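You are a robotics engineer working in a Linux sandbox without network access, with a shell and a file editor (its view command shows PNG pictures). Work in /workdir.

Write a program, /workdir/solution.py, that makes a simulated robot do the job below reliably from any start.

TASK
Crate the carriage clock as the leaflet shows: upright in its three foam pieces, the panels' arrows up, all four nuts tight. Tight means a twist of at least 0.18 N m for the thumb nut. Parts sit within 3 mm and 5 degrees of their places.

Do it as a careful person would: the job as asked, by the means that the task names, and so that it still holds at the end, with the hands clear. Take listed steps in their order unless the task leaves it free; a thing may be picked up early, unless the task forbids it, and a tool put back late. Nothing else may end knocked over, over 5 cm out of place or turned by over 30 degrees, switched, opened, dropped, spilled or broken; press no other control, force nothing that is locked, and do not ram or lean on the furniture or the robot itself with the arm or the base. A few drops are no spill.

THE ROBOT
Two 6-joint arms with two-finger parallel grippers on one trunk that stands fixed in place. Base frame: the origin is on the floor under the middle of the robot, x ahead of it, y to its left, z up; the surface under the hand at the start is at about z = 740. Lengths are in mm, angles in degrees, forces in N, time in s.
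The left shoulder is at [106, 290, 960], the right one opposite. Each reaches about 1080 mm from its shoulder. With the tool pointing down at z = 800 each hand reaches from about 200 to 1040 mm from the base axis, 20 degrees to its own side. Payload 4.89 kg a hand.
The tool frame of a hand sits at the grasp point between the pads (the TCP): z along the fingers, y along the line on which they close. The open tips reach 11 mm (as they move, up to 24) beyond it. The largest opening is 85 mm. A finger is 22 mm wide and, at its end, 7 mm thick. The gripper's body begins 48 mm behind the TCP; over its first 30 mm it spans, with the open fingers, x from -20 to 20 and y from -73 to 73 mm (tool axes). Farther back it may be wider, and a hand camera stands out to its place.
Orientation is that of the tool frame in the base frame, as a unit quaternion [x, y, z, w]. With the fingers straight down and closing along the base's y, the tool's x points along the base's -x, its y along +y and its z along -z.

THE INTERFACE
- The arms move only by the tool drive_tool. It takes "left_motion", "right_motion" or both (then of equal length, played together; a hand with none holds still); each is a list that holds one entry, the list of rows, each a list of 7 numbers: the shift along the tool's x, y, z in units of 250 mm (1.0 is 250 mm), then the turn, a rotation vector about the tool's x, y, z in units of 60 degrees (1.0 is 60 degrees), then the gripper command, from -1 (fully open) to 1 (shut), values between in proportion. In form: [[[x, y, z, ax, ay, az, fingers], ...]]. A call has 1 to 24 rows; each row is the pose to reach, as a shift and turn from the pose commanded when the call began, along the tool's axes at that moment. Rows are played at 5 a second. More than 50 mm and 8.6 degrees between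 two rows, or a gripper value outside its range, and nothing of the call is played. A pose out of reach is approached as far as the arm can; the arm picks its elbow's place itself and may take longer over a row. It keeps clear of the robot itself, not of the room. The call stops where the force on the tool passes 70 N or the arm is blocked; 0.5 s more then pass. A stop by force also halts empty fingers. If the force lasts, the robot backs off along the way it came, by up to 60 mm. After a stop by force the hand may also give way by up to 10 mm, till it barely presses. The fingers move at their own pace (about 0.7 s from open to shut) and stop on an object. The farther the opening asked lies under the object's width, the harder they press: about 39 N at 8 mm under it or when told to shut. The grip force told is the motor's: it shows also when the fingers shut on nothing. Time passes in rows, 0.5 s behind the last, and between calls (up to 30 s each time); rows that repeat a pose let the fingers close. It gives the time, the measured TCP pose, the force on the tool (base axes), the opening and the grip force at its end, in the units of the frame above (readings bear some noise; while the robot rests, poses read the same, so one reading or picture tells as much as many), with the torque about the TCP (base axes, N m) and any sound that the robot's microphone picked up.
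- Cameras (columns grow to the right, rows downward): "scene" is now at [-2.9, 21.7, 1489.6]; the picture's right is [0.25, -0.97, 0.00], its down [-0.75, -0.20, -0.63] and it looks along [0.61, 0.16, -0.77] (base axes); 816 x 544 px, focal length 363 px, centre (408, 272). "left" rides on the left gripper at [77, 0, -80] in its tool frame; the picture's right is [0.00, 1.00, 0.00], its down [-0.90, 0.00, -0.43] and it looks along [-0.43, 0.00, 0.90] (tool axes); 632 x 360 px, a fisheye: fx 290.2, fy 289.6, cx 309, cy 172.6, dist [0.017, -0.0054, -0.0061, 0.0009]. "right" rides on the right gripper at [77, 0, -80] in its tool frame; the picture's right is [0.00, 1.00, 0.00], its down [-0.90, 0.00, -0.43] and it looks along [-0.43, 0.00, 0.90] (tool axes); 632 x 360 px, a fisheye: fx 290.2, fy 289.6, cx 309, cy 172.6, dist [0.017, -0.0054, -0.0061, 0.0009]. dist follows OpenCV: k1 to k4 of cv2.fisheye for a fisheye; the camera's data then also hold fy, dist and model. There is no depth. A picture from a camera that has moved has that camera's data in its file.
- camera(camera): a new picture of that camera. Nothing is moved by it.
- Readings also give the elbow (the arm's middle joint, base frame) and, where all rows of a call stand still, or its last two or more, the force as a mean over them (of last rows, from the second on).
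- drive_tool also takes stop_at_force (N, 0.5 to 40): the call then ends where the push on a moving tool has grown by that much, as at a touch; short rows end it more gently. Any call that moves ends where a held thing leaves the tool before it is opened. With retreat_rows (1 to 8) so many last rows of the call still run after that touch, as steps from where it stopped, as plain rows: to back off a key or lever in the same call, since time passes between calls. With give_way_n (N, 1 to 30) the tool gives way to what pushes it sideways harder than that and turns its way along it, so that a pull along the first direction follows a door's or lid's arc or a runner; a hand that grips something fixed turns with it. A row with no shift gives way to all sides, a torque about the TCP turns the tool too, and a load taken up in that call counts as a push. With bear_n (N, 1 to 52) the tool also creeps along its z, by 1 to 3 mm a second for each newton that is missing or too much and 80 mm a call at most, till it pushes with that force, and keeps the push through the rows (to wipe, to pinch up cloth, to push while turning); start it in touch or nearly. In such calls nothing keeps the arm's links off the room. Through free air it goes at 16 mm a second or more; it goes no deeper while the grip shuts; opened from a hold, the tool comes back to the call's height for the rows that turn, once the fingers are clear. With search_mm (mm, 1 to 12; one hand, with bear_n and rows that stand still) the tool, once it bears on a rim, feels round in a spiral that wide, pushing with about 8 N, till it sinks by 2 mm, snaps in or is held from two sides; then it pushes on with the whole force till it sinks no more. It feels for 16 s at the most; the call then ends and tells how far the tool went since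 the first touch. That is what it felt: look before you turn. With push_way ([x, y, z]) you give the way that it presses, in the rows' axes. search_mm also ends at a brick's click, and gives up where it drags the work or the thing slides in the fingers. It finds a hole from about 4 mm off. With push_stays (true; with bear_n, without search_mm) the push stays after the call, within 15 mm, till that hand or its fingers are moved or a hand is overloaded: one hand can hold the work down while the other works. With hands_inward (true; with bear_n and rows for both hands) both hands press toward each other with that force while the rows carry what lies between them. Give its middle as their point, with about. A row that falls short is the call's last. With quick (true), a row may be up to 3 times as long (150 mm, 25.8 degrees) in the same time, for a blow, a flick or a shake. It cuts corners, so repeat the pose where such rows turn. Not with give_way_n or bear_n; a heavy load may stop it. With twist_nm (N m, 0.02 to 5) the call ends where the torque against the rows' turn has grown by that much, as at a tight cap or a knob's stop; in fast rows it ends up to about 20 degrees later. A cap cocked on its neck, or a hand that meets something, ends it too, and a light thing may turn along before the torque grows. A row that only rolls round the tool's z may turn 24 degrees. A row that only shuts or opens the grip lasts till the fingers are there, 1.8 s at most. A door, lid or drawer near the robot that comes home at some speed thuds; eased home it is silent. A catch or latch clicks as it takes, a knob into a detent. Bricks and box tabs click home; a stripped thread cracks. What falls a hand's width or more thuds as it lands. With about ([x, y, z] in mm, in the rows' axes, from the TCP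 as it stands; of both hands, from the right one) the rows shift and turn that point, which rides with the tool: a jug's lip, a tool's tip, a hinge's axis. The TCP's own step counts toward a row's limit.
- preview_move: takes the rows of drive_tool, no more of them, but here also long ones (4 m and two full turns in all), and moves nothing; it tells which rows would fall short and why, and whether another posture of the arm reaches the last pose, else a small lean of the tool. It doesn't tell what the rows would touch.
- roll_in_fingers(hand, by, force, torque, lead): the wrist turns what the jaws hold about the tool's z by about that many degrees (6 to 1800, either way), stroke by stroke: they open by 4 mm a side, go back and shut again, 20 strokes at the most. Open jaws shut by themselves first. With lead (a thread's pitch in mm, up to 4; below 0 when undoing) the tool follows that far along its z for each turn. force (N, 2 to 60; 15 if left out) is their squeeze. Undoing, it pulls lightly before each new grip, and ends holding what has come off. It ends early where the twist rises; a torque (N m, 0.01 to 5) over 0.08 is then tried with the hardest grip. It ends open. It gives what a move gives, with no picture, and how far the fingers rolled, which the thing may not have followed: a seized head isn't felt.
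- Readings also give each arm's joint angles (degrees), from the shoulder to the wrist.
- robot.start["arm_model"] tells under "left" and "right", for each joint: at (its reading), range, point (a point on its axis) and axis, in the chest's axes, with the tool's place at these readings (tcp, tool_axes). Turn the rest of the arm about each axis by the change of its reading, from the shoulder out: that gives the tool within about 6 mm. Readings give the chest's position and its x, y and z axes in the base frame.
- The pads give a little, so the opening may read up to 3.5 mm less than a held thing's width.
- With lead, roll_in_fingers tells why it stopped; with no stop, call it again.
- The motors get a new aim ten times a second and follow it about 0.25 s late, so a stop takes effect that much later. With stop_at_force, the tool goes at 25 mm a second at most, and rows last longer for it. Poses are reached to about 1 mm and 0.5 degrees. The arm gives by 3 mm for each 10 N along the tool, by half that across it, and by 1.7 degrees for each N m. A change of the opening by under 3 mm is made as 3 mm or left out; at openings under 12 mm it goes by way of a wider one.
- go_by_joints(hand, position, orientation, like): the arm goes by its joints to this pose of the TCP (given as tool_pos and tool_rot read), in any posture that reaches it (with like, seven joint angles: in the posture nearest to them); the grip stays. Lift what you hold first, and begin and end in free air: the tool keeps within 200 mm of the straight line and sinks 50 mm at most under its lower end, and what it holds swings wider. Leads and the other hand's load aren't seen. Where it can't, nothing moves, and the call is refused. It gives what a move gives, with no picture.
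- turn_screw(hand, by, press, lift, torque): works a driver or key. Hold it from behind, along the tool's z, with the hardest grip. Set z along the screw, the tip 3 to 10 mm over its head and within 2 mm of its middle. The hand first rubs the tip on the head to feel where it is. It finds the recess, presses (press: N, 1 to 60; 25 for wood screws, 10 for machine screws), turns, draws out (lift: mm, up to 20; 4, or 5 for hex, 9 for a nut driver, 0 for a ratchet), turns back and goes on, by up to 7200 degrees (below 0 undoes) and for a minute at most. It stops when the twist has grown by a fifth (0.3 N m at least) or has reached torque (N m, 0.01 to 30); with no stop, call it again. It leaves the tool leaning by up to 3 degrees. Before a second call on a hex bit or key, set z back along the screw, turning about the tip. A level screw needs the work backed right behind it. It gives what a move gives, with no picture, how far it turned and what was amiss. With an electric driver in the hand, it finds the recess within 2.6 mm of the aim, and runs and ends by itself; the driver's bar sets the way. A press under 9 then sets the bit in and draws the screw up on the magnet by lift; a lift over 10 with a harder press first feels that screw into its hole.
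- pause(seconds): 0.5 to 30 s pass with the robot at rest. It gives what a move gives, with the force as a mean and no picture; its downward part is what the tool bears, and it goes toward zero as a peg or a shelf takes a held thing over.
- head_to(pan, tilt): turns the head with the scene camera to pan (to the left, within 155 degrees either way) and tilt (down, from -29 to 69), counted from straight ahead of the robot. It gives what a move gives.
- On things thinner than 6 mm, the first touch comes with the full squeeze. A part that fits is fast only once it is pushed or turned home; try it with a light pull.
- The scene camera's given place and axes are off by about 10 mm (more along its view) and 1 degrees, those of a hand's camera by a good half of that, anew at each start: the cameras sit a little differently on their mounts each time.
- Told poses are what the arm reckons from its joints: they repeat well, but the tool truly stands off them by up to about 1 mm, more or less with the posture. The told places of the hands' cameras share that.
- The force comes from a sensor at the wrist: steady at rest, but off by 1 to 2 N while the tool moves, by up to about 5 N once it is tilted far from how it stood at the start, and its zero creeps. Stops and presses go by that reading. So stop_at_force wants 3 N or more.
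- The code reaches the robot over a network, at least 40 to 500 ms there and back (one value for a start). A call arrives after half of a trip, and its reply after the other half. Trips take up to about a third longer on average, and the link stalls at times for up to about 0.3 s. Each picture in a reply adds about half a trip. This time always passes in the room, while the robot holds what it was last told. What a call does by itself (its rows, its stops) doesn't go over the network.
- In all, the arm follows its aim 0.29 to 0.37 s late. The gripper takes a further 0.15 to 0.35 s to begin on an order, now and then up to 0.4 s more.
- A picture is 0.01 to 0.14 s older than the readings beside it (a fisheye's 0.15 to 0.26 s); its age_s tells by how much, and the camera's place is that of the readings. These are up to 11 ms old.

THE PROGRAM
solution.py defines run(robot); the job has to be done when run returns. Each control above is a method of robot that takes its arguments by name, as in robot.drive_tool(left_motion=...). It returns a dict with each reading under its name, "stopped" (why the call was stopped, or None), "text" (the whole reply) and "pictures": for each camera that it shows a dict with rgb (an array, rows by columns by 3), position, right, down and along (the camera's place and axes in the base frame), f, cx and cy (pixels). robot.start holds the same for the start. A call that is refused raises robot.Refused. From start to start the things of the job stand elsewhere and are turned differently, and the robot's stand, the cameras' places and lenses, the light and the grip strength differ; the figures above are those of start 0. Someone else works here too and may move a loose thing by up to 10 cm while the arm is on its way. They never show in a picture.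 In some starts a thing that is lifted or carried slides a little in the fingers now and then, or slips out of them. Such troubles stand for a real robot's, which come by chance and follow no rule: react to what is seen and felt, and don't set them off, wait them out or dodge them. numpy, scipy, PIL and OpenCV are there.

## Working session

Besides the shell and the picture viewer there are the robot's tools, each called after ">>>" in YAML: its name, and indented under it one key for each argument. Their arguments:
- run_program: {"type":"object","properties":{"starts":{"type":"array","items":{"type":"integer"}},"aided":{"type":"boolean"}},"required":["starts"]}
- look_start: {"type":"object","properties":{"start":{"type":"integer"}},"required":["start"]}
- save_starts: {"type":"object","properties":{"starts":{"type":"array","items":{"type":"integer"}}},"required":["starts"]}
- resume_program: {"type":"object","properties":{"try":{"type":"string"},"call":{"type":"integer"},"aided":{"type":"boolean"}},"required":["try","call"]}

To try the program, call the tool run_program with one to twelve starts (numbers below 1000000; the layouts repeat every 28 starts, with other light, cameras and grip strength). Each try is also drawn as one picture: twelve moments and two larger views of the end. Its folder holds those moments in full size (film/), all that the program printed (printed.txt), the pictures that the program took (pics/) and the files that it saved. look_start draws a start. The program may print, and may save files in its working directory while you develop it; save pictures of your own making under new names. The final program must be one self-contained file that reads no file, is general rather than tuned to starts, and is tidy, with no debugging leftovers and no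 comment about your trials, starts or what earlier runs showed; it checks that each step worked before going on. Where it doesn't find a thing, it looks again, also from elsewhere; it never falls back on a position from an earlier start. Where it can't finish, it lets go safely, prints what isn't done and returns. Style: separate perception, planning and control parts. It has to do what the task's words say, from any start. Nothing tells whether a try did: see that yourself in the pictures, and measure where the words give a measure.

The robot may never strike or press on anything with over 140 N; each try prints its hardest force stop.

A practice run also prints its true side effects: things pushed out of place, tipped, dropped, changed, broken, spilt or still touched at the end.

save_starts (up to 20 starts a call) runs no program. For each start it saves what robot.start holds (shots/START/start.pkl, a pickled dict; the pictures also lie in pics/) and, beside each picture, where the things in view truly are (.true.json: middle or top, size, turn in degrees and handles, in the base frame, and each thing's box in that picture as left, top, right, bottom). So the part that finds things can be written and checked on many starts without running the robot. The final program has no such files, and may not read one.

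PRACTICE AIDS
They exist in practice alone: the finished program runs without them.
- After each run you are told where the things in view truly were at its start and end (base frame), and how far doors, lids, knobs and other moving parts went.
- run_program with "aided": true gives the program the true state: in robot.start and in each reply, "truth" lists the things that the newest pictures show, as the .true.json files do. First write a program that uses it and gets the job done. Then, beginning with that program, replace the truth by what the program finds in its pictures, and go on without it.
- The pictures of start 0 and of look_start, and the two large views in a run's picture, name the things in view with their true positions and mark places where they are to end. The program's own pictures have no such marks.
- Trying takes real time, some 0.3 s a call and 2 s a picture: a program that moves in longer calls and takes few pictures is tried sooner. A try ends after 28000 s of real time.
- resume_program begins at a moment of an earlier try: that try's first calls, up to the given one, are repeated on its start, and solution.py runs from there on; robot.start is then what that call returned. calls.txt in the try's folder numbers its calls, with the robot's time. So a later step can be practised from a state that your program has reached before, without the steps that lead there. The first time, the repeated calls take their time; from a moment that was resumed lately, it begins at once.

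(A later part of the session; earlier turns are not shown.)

```bash
cd /workdir && cat src/i_control.py src/j_job.py
```

```text
from h_planner import *


# ======================================================================
# Control: the arms
# ======================================================================

ROWS_PER_CALL = 20


class Link:
    """The robot's calls, and its newest readings."""

    def __init__(self, robot):
        self.robot = robot
        self.readings = dict(robot.start)

    def call(self, name, **arguments):
        reply = getattr(self.robot, name)(**arguments)
        self.readings.update(reply)
        return reply

    def drive(self, paths, **options):
        """Play a list of tool poses for one arm or each of both; tells why it stopped early, if it did."""
        count = max(map(len, paths.values()))
        for part in np.array_split(np.arange(count), -(-count // ROWS_PER_CALL)):
            motions = {f"{arm.side}_motion": [arm.rows([path[min(k, len(path) - 1)] for k in part])]
                       for arm, path in paths.items()}
            stopped = self.call("drive_tool", **motions, **options)["stopped"]
            if stopped:
                return stopped
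        return None


class Arm:
    """One arm with its gripper and camera."""

    def __init__(self, link, side):
        self.link, self.side = link, side
        start = link.readings
        self.chain = Chain(start["arm_model"][side], pose(start["chest position"], np.transpose(start["chest axes"])))
        self.mount = Mount()
        self.grip = -1.0
        self.load = None

    def reading(self, name):
        return self.link.readings[f"{self.side}_{name}"]

    @property
    def tool(self):
        return pose(self.reading("tool_pos"), Rotation.from_quat(self.reading("tool_rot")).as_matrix())

    @property
    def opening(self):
        return float(self.reading("grip_width"))

    def rows(self, path):
        """Rows for drive_tool; a step that is too long for one row is cut short, and made up by the next."""
        rows, last = [], self.tool
        for goal in path:
            distance, angle = gap(last, goal)
            last = blend(last, goal, 1 / max(1.0, distance / 49.5, angle / 8.5))
            step = inv(self.tool) @ last
            rows.append([*map(float, step[:3, 3] / 250), *map(float, rotvec_of(step) / 60), self.grip])
        return rows

    def legs(self, waypoints, step=44.0):
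        return [leg(start, goal, self.chain.turn_between(start, goal), step)
                for start, goal in zip([self.tool, *waypoints], waypoints)]

    def move(self, *waypoints, step=44.0, **options):
        """Move along straight legs, as many of them in a call as fit."""
        legs = self.legs(waypoints, step)
        while legs:
            path = legs.pop(0)
            while legs and len(path) + len(legs[0]) <= ROWS_PER_CALL:
                path += legs.pop(0)
            stopped = self.link.drive({self: path}, **options)
            if stopped:
                return stopped
        return None

    def touch(self, *stretches, force=4.0):
        """Move along stretches (goal, mm a row) until the last goal or a touch."""
        path = [self.tool]
        for goal, step in stretches:
            start, (distance, angle) = path[-1], gap(path[-1], goal)
            count = max(1, math.ceil(distance / step), math.ceil(angle / 6))
            path += [blend(start, goal, k / count) for k in range(1, count + 1)]
        return self.link.drive({self: path[1:]}, stop_at_force=force)

    def rise(self, height, step=20.0):
        return self.move(shifted(self.tool, UP * height), step=step)

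    def feel_in(self, width, force=8.0):
        """Bear down on a rim and feel round for the hole; tells how far the tool sank."""
        start = self.tool
        way = [float(value) for value in -start[2, :3]]
        self.link.drive({self: [start] * 2}, bear_n=force, search_mm=width, push_way=way)
        return start[2, 3] - self.tool[2, 3]

    def ask_opening(self, opening):
        """Set the opening that the fingers take with the next move."""
        self.grip = float(np.clip(1 - 2 * opening / 85.0, -1, 1))

    def set_opening(self, opening):
        self.ask_opening(opening)
        if self.link.drive({self: [self.tool] * 2}):
            self.link.drive({self: [self.tool] * 2})

    def roll(self, angle, pitch, torque):
        reply = self.link.call("roll_in_fingers", hand=self.side, by=angle, lead=pitch, torque=torque)
        self.ask_opening(self.opening)
        return reply

    def look(self):
        picture = self.link.call("camera", camera=self.side)["pictures"][self.side]
        return View(picture, self.mount, self.tool, self.opening)
from i_control import *


# ======================================================================
# Control: the job
# ======================================================================

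PARKED = {"left": tool_pose((400, 700, 1080)), "right": tool_pose((400, -700, 1080))}
SURVEY_ROWS = ((400, 5), (510, 20), (640, 15), (780, 0))     # x and lean of the tool
SURVEY_Z, SURVEY_APART = 1060.0, 560.0
THREAD_PITCH, NUT_TORQUE = 1.0, 0.3


class Setback(Exception):
    """A step that did not work; with a place, things there have to be looked for anew."""

    def __init__(self, reason, place=None):
        super().__init__(reason)
        self.place = place


class Unfinished(Exception):
    """A step that did not work in several attempts."""


class Job:
    """Packs the crate, one hand at a time."""

    def __init__(self, robot):
        self.link = Link(robot)
        self.arms = {side: Arm(self.link, side) for side in PARKED}
        self.scene = Scene()
        self.planner = Planner(self.scene, {side: arm.chain for side, arm in self.arms.items()})
        self.to_do = leaflet()
        self.arm = None         # the one at work
        self.surveys = 0

    def run(self):
        self.scene.begin(self.survey())
        self.search_bench("base")
        self.search_bench("post", rounds=1)
        while self.to_do:
            self.pack(self.to_do[0])
            self.to_do.pop(0)

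    def finish(self):
        """Let go of what is held, and take the hands clear."""
        if self.arm and self.arm.load:
            self.put_back()
        self.park()

    # ---------------------------------------------------------------- moving about

    def park(self):
        if self.arm:
            arm, self.arm = self.arm, None
            arm.move(*self.planner.route(arm.side, arm.tool, PARKED[arm.side], None))

    def work_with(self, side):
        """Bring one arm to work with the other out of its way, and let it see for itself where the crate is."""
        if self.arm is not self.arms[side]:
            self.park()
            self.arm = self.arms[side]
            self.travel(self.planner.within_reach(side, tool_pose(self.scene.base.T[:3, 3] + (-40, 0, 230))))
            self.see_crate()

    def travel(self, goal):
        """Go over everything to a tool pose; the way down to it stops at a touch."""
        arm = self.arm
        for _ in range(3):
            points = [arm.tool] + self.planner.route(arm.side, arm.tool, goal, arm.load)
            down = points[-2][2, 3] > goal[2, 3] + 1 and np.linalg.norm((goal - points[-2])[:2, 3]) < 3
            stopped = arm.move(*points[1:len(points) - down]) or down and arm.touch((goal, 40), force=5)
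            if not stopped:
                return
            if "held thing" not in stopped:
                arm.rise(30)
            if arm.load:
                self.see_load()
            if "held thing" not in stopped:
                break
        raise Setback("the way was blocked", arm.tool[:3, 3])

    # ---------------------------------------------------------------- looking

    def survey(self):
        """Both hands take pictures all over the bench, each time from other places."""
        self.park()
        shift, heading = ((0, 0), (-100, 50), (50, -50))[self.surveys % 3]
        self.surveys += 1
        views = {arm: [] for arm in self.arms.values()}
        for column, y in enumerate((600, 390, 180)):
            for x, lean in SURVEY_ROWS[::-1 if column % 2 else 1]:
                paths = {}
                for arm, offset, sign in zip(views, (0, -SURVEY_APART), (1, -1)):
                    tool = tool_pose((x, y + offset + shift, SURVEY_Z), sign * heading, (0, lean, 0))
                    paths[arm] = arm.legs([self.planner.within_reach(arm.side, tool)])[0]
                self.link.drive(paths)
                for arm in views:
                    views[arm].append(arm.look())
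        self.link.drive({arm: arm.legs([PARKED[arm.side]])[0] for arm in views})
        return list(views.values())

    def search_bench(self, kind, rounds=3):
        """Survey the bench anew while things of a kind are missing."""
        for _ in range(rounds):
            if self.scene.lacking(kind):
                self.scene.search(sum(self.survey(), []), kind if kind != "base" else None)
        if not self.scene.base:
            raise Unfinished("the crate's base was not found")

    def look_around(self, place):
        """Pictures of a place from several sides."""
        views = []
        for heading, back, z in ((0, -50, 1010), (-80, 50, 1000), (-40, 90, 1020), (0, 40, 970), (40, 90, 1020), (80, 50, 1000)):
            tool = at_height(tool_pose(place, heading) @ pose((back, 0, 0)), z + 70 * bool(self.arm.load))
            self.travel(self.planner.within_reach(self.arm.side, at_most(tool, self.planner.front)))
            views.append(self.arm.look())
        return views

    def see_crate(self, view=None):
        """Find out where the crate stands; tells whether one view was enough."""
        if self.scene.track_crate([view or self.arm.look()], self.arm.load):
            return True
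        views = self.look_around(self.scene.base.T[:3, 3])
        if not self.scene.track_crate(views, self.arm.load) and not self.scene.find_crate(views):
            raise Setback("the crate is not where it was")
        return False

    def see_load(self):
        """Find out how the held part lies in the fingers."""
        arm, hold = self.arm, HOLDS[self.arm.load.kind]
        view = arm.look()
        worth = self.scene.track_load(arm.load, view, hold.inside)
        if not (worth > GONE if hold.inside else abs(arm.opening - hold.width) < 4):
            kind, arm.load = arm.load.kind, None
            arm.set_opening(hold.openings[0])
            raise Setback(f"the {kind} left the fingers", arm.tool[:3, 3])
        return view

    # ---------------------------------------------------------------- handling

    def fetch(self, plan):
        """Go to a part, look at it closely, take it and lift it."""
        self.work_with(plan.side)
        self.approach(plan)
        self.take(plan)
        self.lift(plan)

    def approach(self, plan):
        arm, part, views = self.arm, plan.part, []
        arm.ask_opening(plan.opening_in)
        self.travel(backed(plan.pick, HOVERS[0]))
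        for hover in HOVERS:
            planned = plan.pick
            if views and arm.touch((backed(planned, hover), 40)):
                self.draw_back(plan, f"something lies over the {part.kind}")
            views.append(arm.look())
            if self.scene.track(part, views) < SEEN:
                self.draw_back(plan, f"the {part.kind} is not where it was")
            if max(gap(planned, plan.pick)) > 6:
                arm.move(backed(arm.tool, HOVERS[0] + 5 - hover), step=15)
                raise Setback(f"the {part.kind} lies otherwise than planned")

    def take(self, plan):
        arm, part, hold = self.arm, plan.part, HOLDS[plan.part.kind]
        arm.touch((backed(plan.pick, 30), 6), (backed(plan.pick, 12), 20), (plan.pick, 3))
        short = (inv(plan.pick) @ arm.tool)[:3, 3]
        note("  short", short)  # dev
        if np.linalg.norm(short) > 4:
            self.draw_back(plan, f"the fingers did not get to the {part.kind}")
        arm.set_opening(hold.width if hold.inside else 0)
        if abs(arm.opening - hold.width) > 4:
            arm.set_opening(plan.opening_in)
            self.draw_back(plan, f"the fingers did not close on the {part.kind}")
        self.taken_from = arm.tool
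        arm.load = Body(part.kind, inv(plan.grasp.T @ pose(short * (1, 0, 1))), True)

    def lift(self, plan):
        """Lift what was taken over everything, unless something else hangs on it."""
        arm, part = self.arm, plan.part
        over = self.planner.lifted(arm.side, arm.tool, arm.load, Skyline(self.scene.without(part)))
        stopped = arm.touch((shifted(arm.tool, UP * 40) if over is None else over, 30), force=3.2 + HOLDS[part.kind].weight)
        if stopped and "held thing" not in stopped:
            arm.touch((self.taken_from, 4), force=8)
            arm.set_opening(plan.opening_in)
            arm.load = None
            self.draw_back(plan, f"the {part.kind} is caught")
        self.scene.bodies.remove(part)
        self.see_load()

    def draw_back(self, plan, reason):
        """Take the open hand away from a part, which is then looked for anew and taken otherwise."""
        self.planner.failed_picks.append(plan.pick)
        behind = -(inv(plan.pick) @ self.arm.tool)[2, 3]
        self.arm.move(backed(self.arm.tool, np.clip(HOVERS[0] - behind, 5, 70)), step=15)
        raise Setback(reason, plan.part.centre)

    def let_go(self, opening):
        """Open the hand and lift it off; gives the part as a body of the scene."""
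        arm = self.arm
        part = Body(arm.load.kind, arm.tool @ arm.load.T)
        arm.set_opening(opening)
        arm.load = None
        self.scene.bodies.append(part)
        arm.move(shifted(arm.tool, UP * 25), shifted(arm.tool, UP * 60), step=15)
        return part

    def stand_on_bench(self, plan):
        arm = self.arm
        self.travel(shifted(plan.goal @ inv(arm.load.T), UP * 25))
        self.see_load()
        goal = plan.goal @ inv(arm.load.T)
        arm.touch((shifted(goal, UP * 10), 5), (shifted(goal, -UP * 6), 1.5), force=3)
        note("  stands", (arm.tool - goal)[:3, 3])  # dev
        part = self.let_go(plan.opening_out)
        part.T = set_down(part.kind, plan.goal[None])[0][0]

    def put_back(self):
        """Return the held part to where it was taken."""
        arm = self.arm
        arm.move(*self.planner.route(arm.side, arm.tool, shifted(self.taken_from, UP * 35), arm.load))
        arm.touch((self.taken_from, 3))
        return self.let_go(HOLDS[arm.load.kind].openings[-1])

    def aim(self, plan):
        """The tool's pose when the held part is in its slot."""
        slot = plan.slot
        return self.scene.base.T @ shifted(slot.T, (*slot.bias, 0)) @ self.scene.room_for(slot) @ plan.goal @ inv(self.arm.load.T)

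    def line_up(self, plan):
        """Bring the held part from over the rods to just over its slot, by pictures that show both."""
        arm, slot = self.arm, plan.slot
        self.travel(shifted(self.aim(plan), UP * (slot.over_rods + 22)))
        for look in range(4):
            view = self.see_load()
            if slot.kind != "top" and not self.see_crate(view):
                self.travel(shifted(self.aim(plan), UP * (slot.over_rods + 22)))
                continue
            goal = shifted(self.aim(plan), UP * (slot.entry + 11))
            off = np.linalg.norm((goal - arm.tool)[:2, 3]) + gap(goal, arm.tool)[1]
            note("  off", off, (goal - arm.tool)[:3, 3])  # dev
            if abs(arm.tool[2, 3] - goal[2, 3]) < 5 and (off < 1.2 or look == 3):
                return
            if arm.touch((at_height(goal, max(arm.tool[2, 3] - 3, goal[2, 3] + 6)), 4), (goal, 40), force=5):
                arm.rise(20)
                self.see_load()
                raise Setback(f"something is in the {slot.kind}'s way", goal[:3, 3])

    def slide_in(self, plan, aside):
        """Lower the held part into its slot, feeling for the way where it sticks; tells whether it got in."""
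        arm, slot, goal = self.arm, plan.slot, self.aim(plan) @ pose((aside, 0, 0))
        foam = HOLDS[slot.kind].inside
        enough = 10.0 if slot.kind == "nut" else 3.5
        for attempt in range(4):
            height = arm.tool[2, 3] - goal[2, 3]
            levels = [(slot.entry + 6, 3), (slot.entry - 6, 2), (11, 40), (-1 if foam else -2.5, 2)]
            arm.touch(*[(shifted(goal, UP * z), step) for z, step in levels if z < min(height, slot.entry + 7)],
                      force=4 + 2 * min(attempt, 1))
            height = arm.tool[2, 3] - goal[2, 3]
            note("  height", height)  # dev
            if height < enough or foam or slot.kind == "clock":
                return height < enough
            if arm.feel_in(2 + attempt) < 2 and attempt:
                return False
            goal = at_height(arm.tool, goal[2, 3])
            if arm.tool[2, 3] - goal[2, 3] < enough:
                return True
        return False

    def insert(self, plan):
        arm, slot = self.arm, plan.slot
        for aside in (0, 0, 1.5, -1.5):
            self.line_up(plan)
            if self.slide_in(plan, aside):
                return
            arm.touch((at_height(arm.tool, self.aim(plan)[2, 3] + slot.over_rods + 22), 40), force=12)
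        raise Setback(f"the {slot.kind} did not go in")

    def run_down(self, slot):
        """Turn a nut that sits on its rod until it is tight."""
        arm = self.arm
        for _ in range(5):
            reply = arm.roll(1080, THREAD_PITCH, NUT_TORQUE)
            note(reply["text"][-700:])  # dev
            if reply["stopped"]:
                return

    def check(self, part, slot):
        """Look whether a part that was let go sits in its slot; in doubt, from several sides."""
        if self.scene.seat(part, slot, [self.arm.look()]):
            return
        views = self.look_around(self.scene.base.T[:3, 3])
        if not self.scene.seat(part, slot, views):
            self.scene.search(views, slot.kind)
            raise Setback(f"the {slot.kind} does not sit right")

    def pack(self, slot):
        """Fill one slot, with as many attempts as are sensible."""
        scene = self.scene
        for _ in range(10):
            try:
                if not scene.loose(slot.kind):
                    self.search_bench(slot.kind, rounds=1)
                side = self.arm and self.arm.side
                intruders = [part for part in self.planner.in_the_way() if part.kind != slot.kind]
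                plan = intruders and self.planner.by_way_of_bench(intruders, side)[1]
                plan = plan or self.planner.next_move(scene.loose(slot.kind), slot, side)
                if not plan:
                    raise Setback(f"no way was found to take the {slot.kind}")
                self.fetch(plan)
                if not plan.slot:
                    self.stand_on_bench(plan)
                    continue
                self.insert(plan)
                if slot.kind == "nut":
                    self.run_down(slot)
                return self.check(self.let_go(plan.opening_out), slot)
            except Setback as setback:
                print(f"{slot.kind}: {setback}")
                self.recover(setback, slot.kind)
        raise Unfinished(f"the {slot.kind} could not be put in")

    def recover(self, setback, kind):
        if self.arm and self.arm.load:
            self.put_back()
        if self.arm and setback.place is not None:
            try:
                self.scene.search(self.look_around(setback.place), kind)
            except Setback as another:
                print(another)


def run(robot):
    job = Job(robot)
    try:
        job.run()
    except (Unfinished, robot.Refused) as trouble:
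        print(f"Stopped: {trouble}.")
    job.finish()
    print("Not done: " + ", ".join(slot.kind for slot in job.to_do) if job.to_do else "The clock is crated.")
```

```bash
cd /workdir && cat src/d_finding.py; cat dev/mk dev/trace.py dev/ed.py dev/lg dev/x_probe.py dev/build.py
```

```text
from c_camera import *


# ======================================================================
# Perception: finding the parts
# ======================================================================

def picture_lines(view):
    """The straight edges in a picture, as pairs of rays in the camera's frame."""
    focal, middle = view.lens.focal[0], np.array([440.0, 250.0])
    flat = grid_points(np.arange(2 * middle[1]), np.arange(2 * middle[0]))[:, ::-1] - middle
    source = view.lens.project(np.column_stack([flat, np.full(len(flat), focal)]).astype(np.float32))
    straight = cv2.remap(view.rgb, source.reshape(int(2 * middle[1]), -1, 2), None, cv2.INTER_LINEAR)
    detector = cv2.createLineSegmentDetector()
    found = [detector.detect((np.sqrt(straight[..., k] + 12.0) * 15.5).astype(np.uint8))[0] for k in (0, 2)]
    ends = np.concatenate([f.reshape(-1, 2, 2) for f in found if f is not None] + [np.zeros((0, 2, 2))]) - middle
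    rays = unit(np.concatenate([ends, np.full((len(ends), 2, 1), focal)], 2))
    long = np.linalg.norm(rays[:, 0] - rays[:, 1], axis=1) * focal > 12
    return rays[long & view.clear[view.cells(view.lens.project(rays.mean(1)))]]


def points_along(lines, count):
    shares = np.linspace(0, 1, 2 * count + 1)[1::2, None]
    return lines[:, :1] * (1 - shares) + lines[:, 1:] * shares


def line_votes(lines, views):
    """How many of the views show an edge along each line in space."""
    points = points_along(lines.astype(np.float32), 6)
    votes = np.zeros(len(lines))
    for view in views:
        pixels = view.project(points)
        nearness = view.edge_nearness(pixels, np.gradient(pixels, axis=1)) * view.clear[view.cells(pixels)]
        votes += np.clip(2.5 * nearness.mean(1) - 1, 0, 1)
    return votes


def space_lines(views):
    """Straight edges over the bench, as pairs of points: each is cut by two views and confirmed by more."""
    eyes = np.array([view.camera[:3, 3] for view in views])
    rays = [picture_lines(view) @ view.camera[:3, :3].T for view in views]
    normals = [unit(np.cross(r[:, 0], r[:, 1])) for r in rays]
    found = []
    for a, eye in enumerate(eyes):
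        near = np.argsort(np.linalg.norm(eyes - eye, axis=1))[1:10]
        lines, owners = [np.zeros((0, 2, 3))], [np.zeros(0, int)]
        for b in near[:5]:
            slopes = np.einsum("aek,bk->abe", rays[a], normals[b])
            ranges = (normals[b] @ (eyes[b] - eye))[:, None] / np.where(np.abs(slopes) > 0.06, slopes, np.inf)
            heights = eye[2] + ranges * rays[a][:, None, :, 2]
            i, j = np.nonzero(((ranges > 100) & (ranges < 800) & (heights > TABLE_Z - 6)).all(2))
            cut = eye + ranges[i, j, :, None] * rays[a][i]
            way = rays[b][j, 1] - rays[b][j, 0]
            shares = np.einsum("nek,nk->ne", unit(cut - eyes[b]) - rays[b][j, :1], way) / (way * way).sum(1)[:, None]
            overlap = np.diff(np.clip(shares, 0, 1))[:, 0] > 0.4 * np.maximum(np.ptp(shares, axis=1), 1)
            lines.append(cut[overlap])
            owners.append(i[overlap])
        lines, owners = np.concatenate(lines), np.concatenate(owners)
        votes = line_votes(lines, [views[b] for b in near])
        order = np.argsort(-votes)
        best = order[np.unique(owners[order], return_index=True)[1]]
        found += [(votes[k], lines[k]) for k in best if votes[k] > min(2.4, 0.7 * len(near))]
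    lines = np.array([line for _, line in sorted(found, key=lambda f: -f[0])]).reshape(-1, 2, 3)
    return lines[distinct(np.hstack([lines.mean(1), np.abs(lines[:, 1] - lines[:, 0]) / 2]), 3.0)]


def distinct(points, radius):
    """Indices of the points that have no earlier one within a radius."""
    pairs = cKDTree(points).query_pairs(radius, output_type="ndarray")
    return np.setdiff1d(np.arange(len(points)), pairs[:, 1])


@dataclass
class Look:
    """How a kind of thing looks, how many there are, and on what heights over the bench it is kept."""
    count: int
    colour: str
    rests: tuple = (0.0,)
    spread: tuple = RESTING
    mark: tuple = None       # a box that is white on one side only: the dial, the label
    doubt: float = 0.03      # how much merit a wrong pose can gain from reflections and shadows


LOOKS = {
    "base": Look(1, "plywood"),
    "cradle": Look(1, "black"),
    "collar": Look(1, "white"),
    "pad": Look(1, "pink"),
    "clock": Look(1, "brass", mark=block(24, 0, 26, 50, y=-22.5), doubt=0.12),
    "top": Look(1, "plywood", mark=block(76, 30, 6, 6, y=-32)),
    "bar": Look(2, "mahogany"),
    "post": Look(4, "pine", (0.0, 8.0)),
    "panel": Look(4, "plywood", (6.0,), (8, 8, 0.7, 4, 0.5, 5)),
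    "rack": Look(1, "plywood"),
    "pegboard": Look(1, "plywood"),
    "nut": Look(4, "red", doubt=0.07),
}
LIKELY, SURE = 0.45, 0.58      # merits of a find


def frames_along(ways, hints):
    """Rotations with their x along the ways and their y nearest to the hints."""
    x = unit(ways)
    y = unit(hints - x * (x * hints).sum(-1, keepdims=True))
    return np.stack([x, y, np.cross(x, y)], -1)


def place_all(stack, points):
    return points @ stack[:, :3, :3].transpose(0, 2, 1) + stack[:, None, :3, 3]


def guesses_on_lines(shape, lines, roll_step):
    """Poses that lay an edge of a shape along a line, from one of its ends."""
    ridges = np.array(shape.ridges)
    ridges = np.concatenate([ridges, ridges[:, [1, 0, 2]]])
    lines = np.concatenate([lines, lines[:, ::-1]])
    sizes, lengths = (np.linalg.norm(a[:, 1] - a[:, 0], axis=1) for a in (ridges, lines))
    i, j = np.nonzero((sizes > 22) & (lengths[:, None] > 0.45 * sizes) & (lengths[:, None] < sizes + 8))
    ours = frames_along(ridges[:, 1] - ridges[:, 0], ridges[:, 2]).transpose(0, 2, 1)
    theirs = frames_along(lines[:, 1] - lines[:, 0], np.array([0.01, 0.0, 1.0]))
    for roll in range(0, 360, roll_step):
        rots = (theirs @ rot_x(roll))[i] @ ours[j]
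        yield poses(lines[i, 0] - np.einsum("nab,nb->na", rots, ridges[j, 0]), rots)


def guesses_for_nuts(views, highest):
    """Poses of a nut, flat and tipped, wherever the views agree on red."""
    eyes = np.array([view.camera[:3, 3] for view in views])
    spots = [np.zeros((0, 3))]
    for view in views:
        pixels = np.argwhere(cv2.erode((view.mask("red") & view.clear).astype(np.uint8), np.ones((5, 5))))[::5, ::-1]
        spots += [view.hits_plane(pixels, z) for z in np.arange(TABLE_Z + 7, highest + 15, 7)]
    spots = np.unique(np.rint(np.concatenate(spots) / 3.5), axis=0) * 3.5
    spots = spots[np.linalg.norm(spots[:, None, :2] - eyes[:, :2], axis=2).min(1) < 300]
    spots = spots[colour_share(spots[:, None] + grid_points((-5, 5), (-5, 5), (0,)), views, "red") > 0.6]
    for tip, heading in [(0, 0)] + list(itertools.product(range(25, 180, 22), range(0, 360, 30))):
        rot = rot_z(heading) @ rot_y(tip)
        yield poses(spots - rot @ SHAPES["nut"].centre, rot)


def heights_of(shape, stack):
    """How far a shape's lowest corner lies over the bench in each pose."""
    return (stack[:, 2, :3] @ shape.hull.T).min(1) + stack[:, 2, 3] - TABLE_Z


def is_upright(T):
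    return T[..., 2, 2] > math.cos(math.radians(8))


def set_down(kind, stack):
    """Poses that are nearly those of a thing as it is kept, made so exactly; and which these are."""
    shape, rests = SHAPES[kind], np.array(LOOKS[kind].rests)
    if kind == "post":
        stack = np.where(stack[:, 2:3, 2:3] < 0, stack @ END_OVER_END, stack)
    misfit = stack[:, 2, 3, None] + shape.bounds[0, 2] - TABLE_Z - rests
    kept = is_upright(stack) & (np.abs(misfit).min(1) < 9)
    level = stack.copy()
    level[:, :3, :3] = frames_along(stack[:, :3, 0] * (1, 1, 0), np.cross(UP, stack[:, :3, 0]))
    level[:, :3, 3] += (stack[:, :3, :3] - level[:, :3, :3]) @ (shape.bounds[1] * UP)
    level[:, 2, 3] = TABLE_Z + rests[np.abs(misfit).argmin(1)] - shape.bounds[0, 2]
    return np.where(kept[:, None, None], level, stack), kept


def inside_share(points, bodies, margin):
    """For each set of points in a stack: the share that lies in the bodies, or within a margin of them."""
    flat = points.reshape(-1, 3)
    inside = np.zeros(len(flat), bool)
    for body in bodies:
        local = apply(inv(body.world), flat)
        near = within(local, body.shape.bounds, margin)
        inside[near] |= box_distance(local[near], body.shape.solids) < margin
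    return inside.reshape(points.shape[:-1]).mean(-1)


def mean_edge_votes(shape, stack, views, count=48):
    votes, seen = np.zeros(len(stack)), np.full(len(stack), count / 2)
    for view in views:
        near = np.linalg.norm(stack[:, :2, 3] - view.camera[:2, 3], axis=1) < 340
        more = edge_votes(shape, stack[near], view, count)
        votes[near] += more[0]
        seen[near] += more[1]
    return votes / seen


def climb(body, views, spread, rounds=(1.0, 0.6, 0.3), count=300, riders=()):
    """Move a body to the pose with the most edge votes among random ones around it, ever nearer."""
    random = np.random.default_rng(1)
    pivot = pose(body.shape.centre)
    shapes = [(body.shape, pose())] + [(rider.shape, rider.T) for rider in riders]
    for scale in rounds:
        twists = random.normal(size=(count, 6)) * spread * scale * (np.arange(count) > 0)[:, None]
        moves = pivot @ poses(twists[:, :3], spin(twists[:, 3:])) @ inv(pivot)
        votes = sum(edge_votes(shape, body.pose_in(view) @ moves @ T, view, 90)[0]
                    for view in views for shape, T in shapes)
        body.T = body.T @ moves[votes.argmax()]


def best_views(body, views, count):
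    """The nearest of the views that show most of a body."""
    def worth(view):
        shown = view.clear[view.cells(view.project(apply(body.world, body.shape.inner[:20])))].mean()
        return shown / np.linalg.norm(body.centre - view.camera[:3, 3])
    return sorted(views, key=worth, reverse=True)[:count]


def shown_share(body, view, others):
    """How much of a body a view should show."""
    points = apply(body.world, body.shape.inner[:30])
    others = [other for other in others if other is not body]
    return (view.clear[view.cells(view.project(points))] & ~hidden(points, view, others)).mean()


def seen_share(points, colour, views, others):
    """Like colour_share for one set of points, without those that other bodies hide."""
    hits, seen = 0, 3
    for view in views:
        cells = view.cells(view.project(points))
        shown = view.clear[cells] & ~hidden(points, view, others)
        hits, seen = hits + (view.mask(colour)[cells] & shown).sum(), seen + shown.sum()
    return hits / seen


def merit(body, views, others, colour_needed=0.77):
    """How well edges and colour speak for a body that was just fitted."""
    points = apply(body.pose_in(views[0]), body.shape.inner[:60])
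    others = [other for other in others if other is not body]
    return body.support * min(1.0, seen_share(points, LOOKS[body.kind].colour, views, others) / colour_needed)


def turn_right_way(body, views, others):
    """Of the quarter turns about a body's own axis, take the one that its grooves or marks speak for."""
    mark = LOOKS[body.kind].mark
    if body.kind != "post" and not mark:
        return
    others = [other for other in others if other is not body]
    turns = [Body(body.kind, body.world @ pose(rot=rot_z(turn))) for turn in range(0, 360, 90)]
    worth = []
    for turned in turns:
        fit({}, views, others, [turned], reaches=())
        worth.append(turned.support)
        if mark:
            spots = apply(turned.T, grid_points(*[np.linspace(*ends, 4) for ends in np.reshape(mark, (3, 2))]))
            plain = seen_share(spots, LOOKS[body.kind].colour, views, others + [turned])
            worth[-1] += seen_share(spots, "paper", views, others + [turned]) - plain
    best = int(np.argmax(worth))
    body.T, body.support = body.T @ pose(rot=rot_z(90 * best)), turns[best].support


class Finder:
    """Finds things in a set of views."""

    def __init__(self, views):
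        self.views = views
        self.lines = space_lines(views)

    def guesses(self, kind, known, anyhow):
        """Likely poses, the best first: as things are kept, or lying anyhow and anywhere."""
        shape, colour = SHAPES[kind], LOOKS[kind].colour
        highest = 190 if anyhow else 20
        tumbles = anyhow or kind in ("post", "nut")
        if kind == "nut":
            stacks = guesses_for_nuts(self.views, TABLE_Z + highest)
        else:
            points = points_along(self.lines, 4)
            around = points[:, None] + grid_points((-4, 4), (-4, 4), (0,))[:, None]
            fresh = inside_share(points, known, 3.0) < 0.7
            fresh &= colour_share(around, self.views, colour).max(1) > 0.4
            stacks = guesses_on_lines(shape, self.lines[fresh], 15 if tumbles else 90)
        likely = []
        for stack in stacks:
            stack, kept = set_down(kind, stack)
            heights = heights_of(shape, stack)
            stack = stack[kept | tumbles & (heights > -5) & (heights < highest)]
            likely.append(stack)
        stack = np.concatenate(likely)
        stack = stack[np.unique(np.rint(self.signature(shape, stack) / 3), axis=0, return_index=True)[1]]
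        worth = mean_edge_votes(shape, stack, self.views, 16)
        stack = stack[np.argsort(-worth)[:6000]]
        points = place_all(stack, shape.inner[:16])
        worth = mean_edge_votes(shape, stack, self.views, 64) * colour_share(points, self.views, colour) ** 0.5
        stack = stack[np.argsort(-worth * (inside_share(points, known, -1.0) < 0.2))[:1500]]
        return stack[distinct(self.signature(shape, stack), 5.0)]

    @staticmethod
    def signature(shape, stack):
        """Numbers that are alike for poses that fill the same room."""
        arms = stack[:, :3, :3] * (shape.bounds[1] - shape.centre)
        spread = (arms @ arms.transpose(0, 2, 1))[:, [0, 1, 2, 0, 0, 1], [0, 1, 2, 1, 2, 2]] / shape.radius
        twist = (np.abs(arms[:, :2]).sum(2) if shape.ridges else np.zeros((len(stack), 0)))
        return np.hstack([place_all(stack, shape.centre[None])[:, 0], spread, twist])

    def settle(self, body, known, colour_needed=0.77):
        """Fit a guess to the views; tells its merit."""
        views = best_views(body, self.views, 6)
        for reaches in ((5, 3), (3, 2)):
            level, kept = set_down(body.kind, body.T[None])
            body.T = level[0]
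            spread = LOOKS[body.kind].spread if kept[0] else FREE
            if reaches[0] > 3:
                climb(body, views, np.minimum(spread, (4, 4, 4, 3, 3, 3)))
            else:
                turn_right_way(body, views, known)
            fit({body: spread}, views, known, reaches=reaches)
        return merit(body, views, known, colour_needed)

    def find(self, kind, count, known, least, anyhow=False):
        """Up to so many bodies of a kind that are not among the known ones and have some merit."""
        tried = []

        def clashes(body, bodies):
            return inside_share(apply(body.T, body.shape.inner[:40])[None], bodies, 0.5)[0] > 0.25

        for T in self.guesses(kind, known, anyhow):
            sure = [body for worth, body in tried if worth > SURE]
            if len(sure) >= count and len(tried) > count + 1 or len(tried) > 8 + 3 * count:
                break
            body = Body(kind, T)
            if not clashes(body, sure):
                tried.append((self.settle(body, known + sure), body))
        found = []
        self.tried = tried  # dev
        for worth, body in sorted(tried, key=lambda t: -t[0]):
            if worth > least and len(found) < count and not clashes(body, known + found):
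                found.append(body)
                body.worth = worth  # dev
        return found

    def add_missing(self, bodies, kinds, least, anyhow=False):
        """Add to a list of bodies what it lacks of some kinds."""
        for kind in kinds:
            lacking = LOOKS[kind].count - sum(body.kind == kind for body in bodies)
            if lacking > 0:
                bodies += self.find(kind, lacking, bodies, least, anyhow)
#!/bin/bash
# mk [STOP] [RESUME state file] [extra.py]: traced dev build
cd /workdir; echo "STOP=${1:-99}; RESUME='${2}'" > /tmp/cfg.py; dev/py dev/build.py /tmp/cfg.py dev/trace.py $3
import pickle, time, traceback, builtins
np.set_printoptions(suppress=True,precision=2,linewidth=170)
LOG=open('log.txt','w'); T0=time.time(); JOB=[None]; NC=[0]; NV=[0]; PENDING=[]
def note(*a): builtins.print(*[round(float(x),2) if isinstance(x,(float,np.floating)) else x for x in a],file=LOG,flush=True)
def snapshot(job):
    s=job.scene
    return dict(bodies=[(b.kind,b.T,bool(b.sits_on)) for b in s.bodies],clutter=s.clutter,bare=s.bare,mounts={h:(a.mount.T,a.mount.tint) for h,a in job.arms.items()},
        grips={h:a.grip for h,a in job.arms.items()},arm=job.arm and job.arm.side,to_do=len(job.to_do),surveys=job.surveys,call=NC[0],start=job.start0)
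def flush_views():
    job=JOB[0]
    for name,pic,v,load in PENDING:
        pickle.dump(dict(pic=pic,tool=v.tool,w=v.opening,mount=(v.mount.T,v.mount.tint),bodies=[(b.kind,b.world,False) for b in job.scene.bodies]+([(load.kind,load.T,True)] if load else [])),open(name,'wb'))
    PENDING.clear()
_call=Link.call; CMD={}; GOAL={}; _print=builtins.print; NP=[0]
def print(*a):
    note('PRINT',*a); NP[0]+=1
    if NP[0]<3 or str(a[0]).startswith(('Not done','The clock','Stopped','Trace')): _print(*a)
def L(x): return '['+' '.join('%.1f'%v for v in x)+']'
def call(self,name,**kw):
    flush_views()
    for h,a in JOB[0].arms.items(): CMD.setdefault(h,a.tool)
    r=_call(self,name,**kw); NC[0]+=1
    if name!='camera':
        h='left' if 'left_motion' in kw or kw.get('hand')=='left' else 'right'; err=''
        for g,a in JOB[0].arms.items():
            if g+'_motion' in kw and not r['stopped'] and 'bear_n' not in kw:
                row=np.array(kw[g+'_motion'][0][-1]); CMD[g]=CMD[g]@pose(row[:3]*250,spin(row[3:6]*60))
                if g==h and g in GOAL: err='e%s c%s a%.1f'%(L((a.tool-GOAL[g])[:3,3]),L((a.tool-CMD[g])[:3,3]),gap(a.tool,GOAL[g])[1])
            elif g==h: CMD[g]=a.tool
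        opts=' '.join('%s=%s'%(k.replace('stop_at_force','saf'),v) for k,v in kw.items() if 'motion' not in k and k not in('hand','push_way'))
        extra={k:v for k,v in r.items() if not k.startswith(('left','right','chest','head','stopped','stops so')) and k not in('t','text','pictures','truth')}
        stop=(r['stopped'] or '').replace('the force on the tool changed by as much as was asked','TOUCH').replace('stopped in row ','r').split('; the commanded')[0]
        note('   #%d'%NC[0],name[:5],h[0],opts,len(kw.get(h+'_motion',[[]])[0]),'t',r['t'],L(r[h+'_tool_pos']),'F'+L(r[h+'_force']),'w',r[h+'_grip_width'],r[h+'_finger_force'],stop[:150],extra or '',err,'M',r[h+'_ft_torque'])
    self.last=r
    return r
Link.call=call
_rows=Arm.rows
def rows(self,path): GOAL[self.side]=path[-1]; return _rows(self,path)
Arm.rows=rows
_look=Arm.look
def look(self):
    v=_look(self); NV[0]+=1; note('  view',NV[0],self.side[0])
    PENDING.append(('v%03d.pkl'%NV[0],self.link.last['pictures'][self.side],v,self.load)); return v
Arm.look=look
def wrap_method(cls,name,before=None,after=None):
    f=getattr(cls,name)
    def g(self,*a,**k):
        if before: before(self,*a,**k)
        try: r=f(self,*a,**k)
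        except Setback as e:
            if name in('fetch','insert','check','stand_on_bench'): note('SETBACK',name,e)
            raise
        if after: after(self,r,*a,**k)
        return r
    setattr(cls,name,g)
def on_pack(job,slot):
    n=19-len(job.to_do); note('=====',n,slot.kind,'call',NC[0],'t',job.link.readings['t'],'real %.0f'%(time.time()-T0)); pickle.dump(snapshot(job),open('state_%02d.pkl'%n,'wb'))
def on_fetch(job,p):
    note('== plan',p.part.kind,p.side,'slot' if p.slot else 'bench %s'%p.goal[:3,3],np.int_(p.part.centre),'tilt %.0f'%tilt_of(p.part.world),'lean',p.grasp.lean,'heading %.0f'%heading_of(p.pick),'open',p.opening_in,p.opening_out,'cost',getattr(job.planner,'cost',0))
def on_found(sc,r,*a,**k):
    note('FOUND lacking',{k:sc.lacking(k) for k in LOOKS if sc.lacking(k)},'low',[(b.kind,round(b.worth,2),tuple(np.int_(b.centre).tolist())) for b in sc.bodies if getattr(b,'worth',1)<SURE and not b.sits_on])
wrap_method(Job,'pack',on_pack); wrap_method(Job,'fetch',on_fetch)
for n in ('insert','check','stand_on_bench'): wrap_method(Job,n)
wrap_method(Scene,'begin',None,on_found); wrap_method(Scene,'search',None,on_found)
_init=Job.__init__
def init(self,robot):
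    JOB[0]=self
    if RESUME:
        st=pickle.load(open(RESUME,'rb')); 
        for k in ('arm_model','chest position','chest axes'): robot.start.setdefault(k,st['start'][k])
    _init(self,robot); self.start0={k:v for k,v in robot.start.items() if k in('arm_model','chest position','chest axes')}
    if RESUME:
        s=self.scene; s.bodies=[Body(k,T) for k,T,_ in st['bodies']]; s.clutter,s.bare=st['clutter'],st['bare']
        for b,(_,_,on) in zip(s.bodies,st['bodies']): b.sits_on=s.base if on else None
        for h,a in self.arms.items(): a.mount.T,a.mount.tint=st['mounts'][h]; a.grip=st['grips'][h]
        self.arm=self.arms.get(st['arm']); self.to_do=self.to_do[-st['to_do']:]; self.surveys=st['surveys']; NC[0]=st['call']
        s.begin=lambda views:None; survey=self.survey
        def skip(): self.survey=survey
        self.survey=skip
Job.__init__=init
_pack=Job.pack
def pack(self,slot):
    if 19-len(self.to_do)>=STOP: raise Unfinished('dev stop')
    return _pack(self,slot)
Job.pack=pack
_run=run
def run(robot):
    try: _run(robot)
    except Exception:
        note(traceback.format_exc()); print(traceback.format_exc()[-600:])
    flush_views(); note('END t',JOB[0].link.readings['t'],'real %.0f'%(time.time()-T0)); pickle.dump(snapshot(JOB[0]),open('state_end.pkl','wb'))
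import re
def sub(f,a,b,n=1):
    s=open(f).read(); assert s.count(a)>=1,(f,a); open(f,'w').write(s.replace(a,b) if n==0 else s.replace(a,b,n))
def between(f,a,b,new):
    s=open(f).read(); i=s.index(a); j=s.index(b,i) if b else len(s); open(f,'w').write(s[:i]+new+s[j:])
D,E,G,H,I,J=['/workdir/src/'+n for n in ('d_finding.py','e_scene.py','g_grasps.py','h_planner.py','i_control.py','j_job.py')]
#!/bin/bash
# lg RUN START [from-pattern] : compact log
sed -e 's/np.float64(\([^)]*\))/\1/g' -e 's/stop_at_force/saf/; s/the force on the tool changed by as much as was asked/TOUCH/; s/stopped in row \([0-9]*\) ([a-z]* hand):/r\1/; s/ M \[[^]]*\]//; s/, / /g' /workdir/runs/$1_start$2/log.txt | sed -n "/${3:-=====}/,\$p" | cut -c1-${W:-170}
def probe(arm, goal, tag):
    arm.link.drive({arm:[blend(arm.tool,goal,0.5),goal,goal,goal,goal]})
    B=JOB[0].scene.base.T[:3,:3].T
    note('PROBE',tag,'at',B@(arm.tool-probe.ref)[:3,3],'F',B@(np.array(arm.reading('force'))-probe.F),'M',B@(np.array(arm.reading('ft_torque'))-probe.M))
    return np.array(arm.reading('force'))-probe.F
def slide_in(self, plan, aside):
    arm, slot, goal = self.arm, plan.slot, self.aim(plan)
    B=self.scene.base.T[:3,:3]
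    probe.ref=goal
    arm.link.drive({arm:[arm.tool]*4}); probe.F=np.array(arm.reading('force')); probe.M=np.array(arm.reading('ft_torque'))
    arm.touch((shifted(goal,UP*152),3),(shifted(goal,UP*140),1.5),(shifted(goal,UP*100),40),force=4)
    for h in (96,):
        for axis in (0,1):
            for d in (0,0.7,1.4,2.1,0.7,0,-0.7,-1.4,-2.1,-0.7,0):
                probe(arm,shifted(goal,UP*h+B[:,axis]*d),'h%d ax%d d%.1f'%(h,axis,d))
    for h in (92,90,88,86,84,82,78,74,70,66,62):
        if probe(arm,shifted(goal,UP*h),'h%d'%h)[2]>9: break
    for axis in (0,1):
        for d in (0,0.7,1.4,2.1,0.7,0,-0.7,-1.4,-2.1,-0.7,0):
            probe(arm,shifted(goal,UP*h+B[:,axis]*d),'h%d ax%d d%.1f'%(h,axis,d))
    for h in range(h-6,0,-6):
        if probe(arm,shifted(goal,UP*h),'h%d'%h)[2]>9: break
    probe(arm,shifted(goal,UP*0.5),'end')
    return True
Job.slide_in=slide_in
"""build.py [--final] [extra.py ...]: concatenate src modules (+ dev extras) into solution.py"""
import sys,glob,re,os
final='--final' in sys.argv
extras=[a for a in sys.argv[1:] if not a.startswith('--')]
out=[]
for f in sorted(glob.glob('/workdir/src/[a-z]_*.py'))+extras:
    s=open(f).read()
    s=re.sub(r'^from (?:[a-z]_\w+) import \*\n+','',s,flags=re.M)
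    if final: s=''.join(l for l in s.splitlines(True) if not l.rstrip().endswith('# dev'))
    out.append(s.strip('\n')+'\n')
open('/workdir/solution.py','w').write('\n\n'.join(out))
compile(open('/workdir/solution.py').read(),'solution.py','exec')
print('built',sum(o.count('\n') for o in out),'lines')
```

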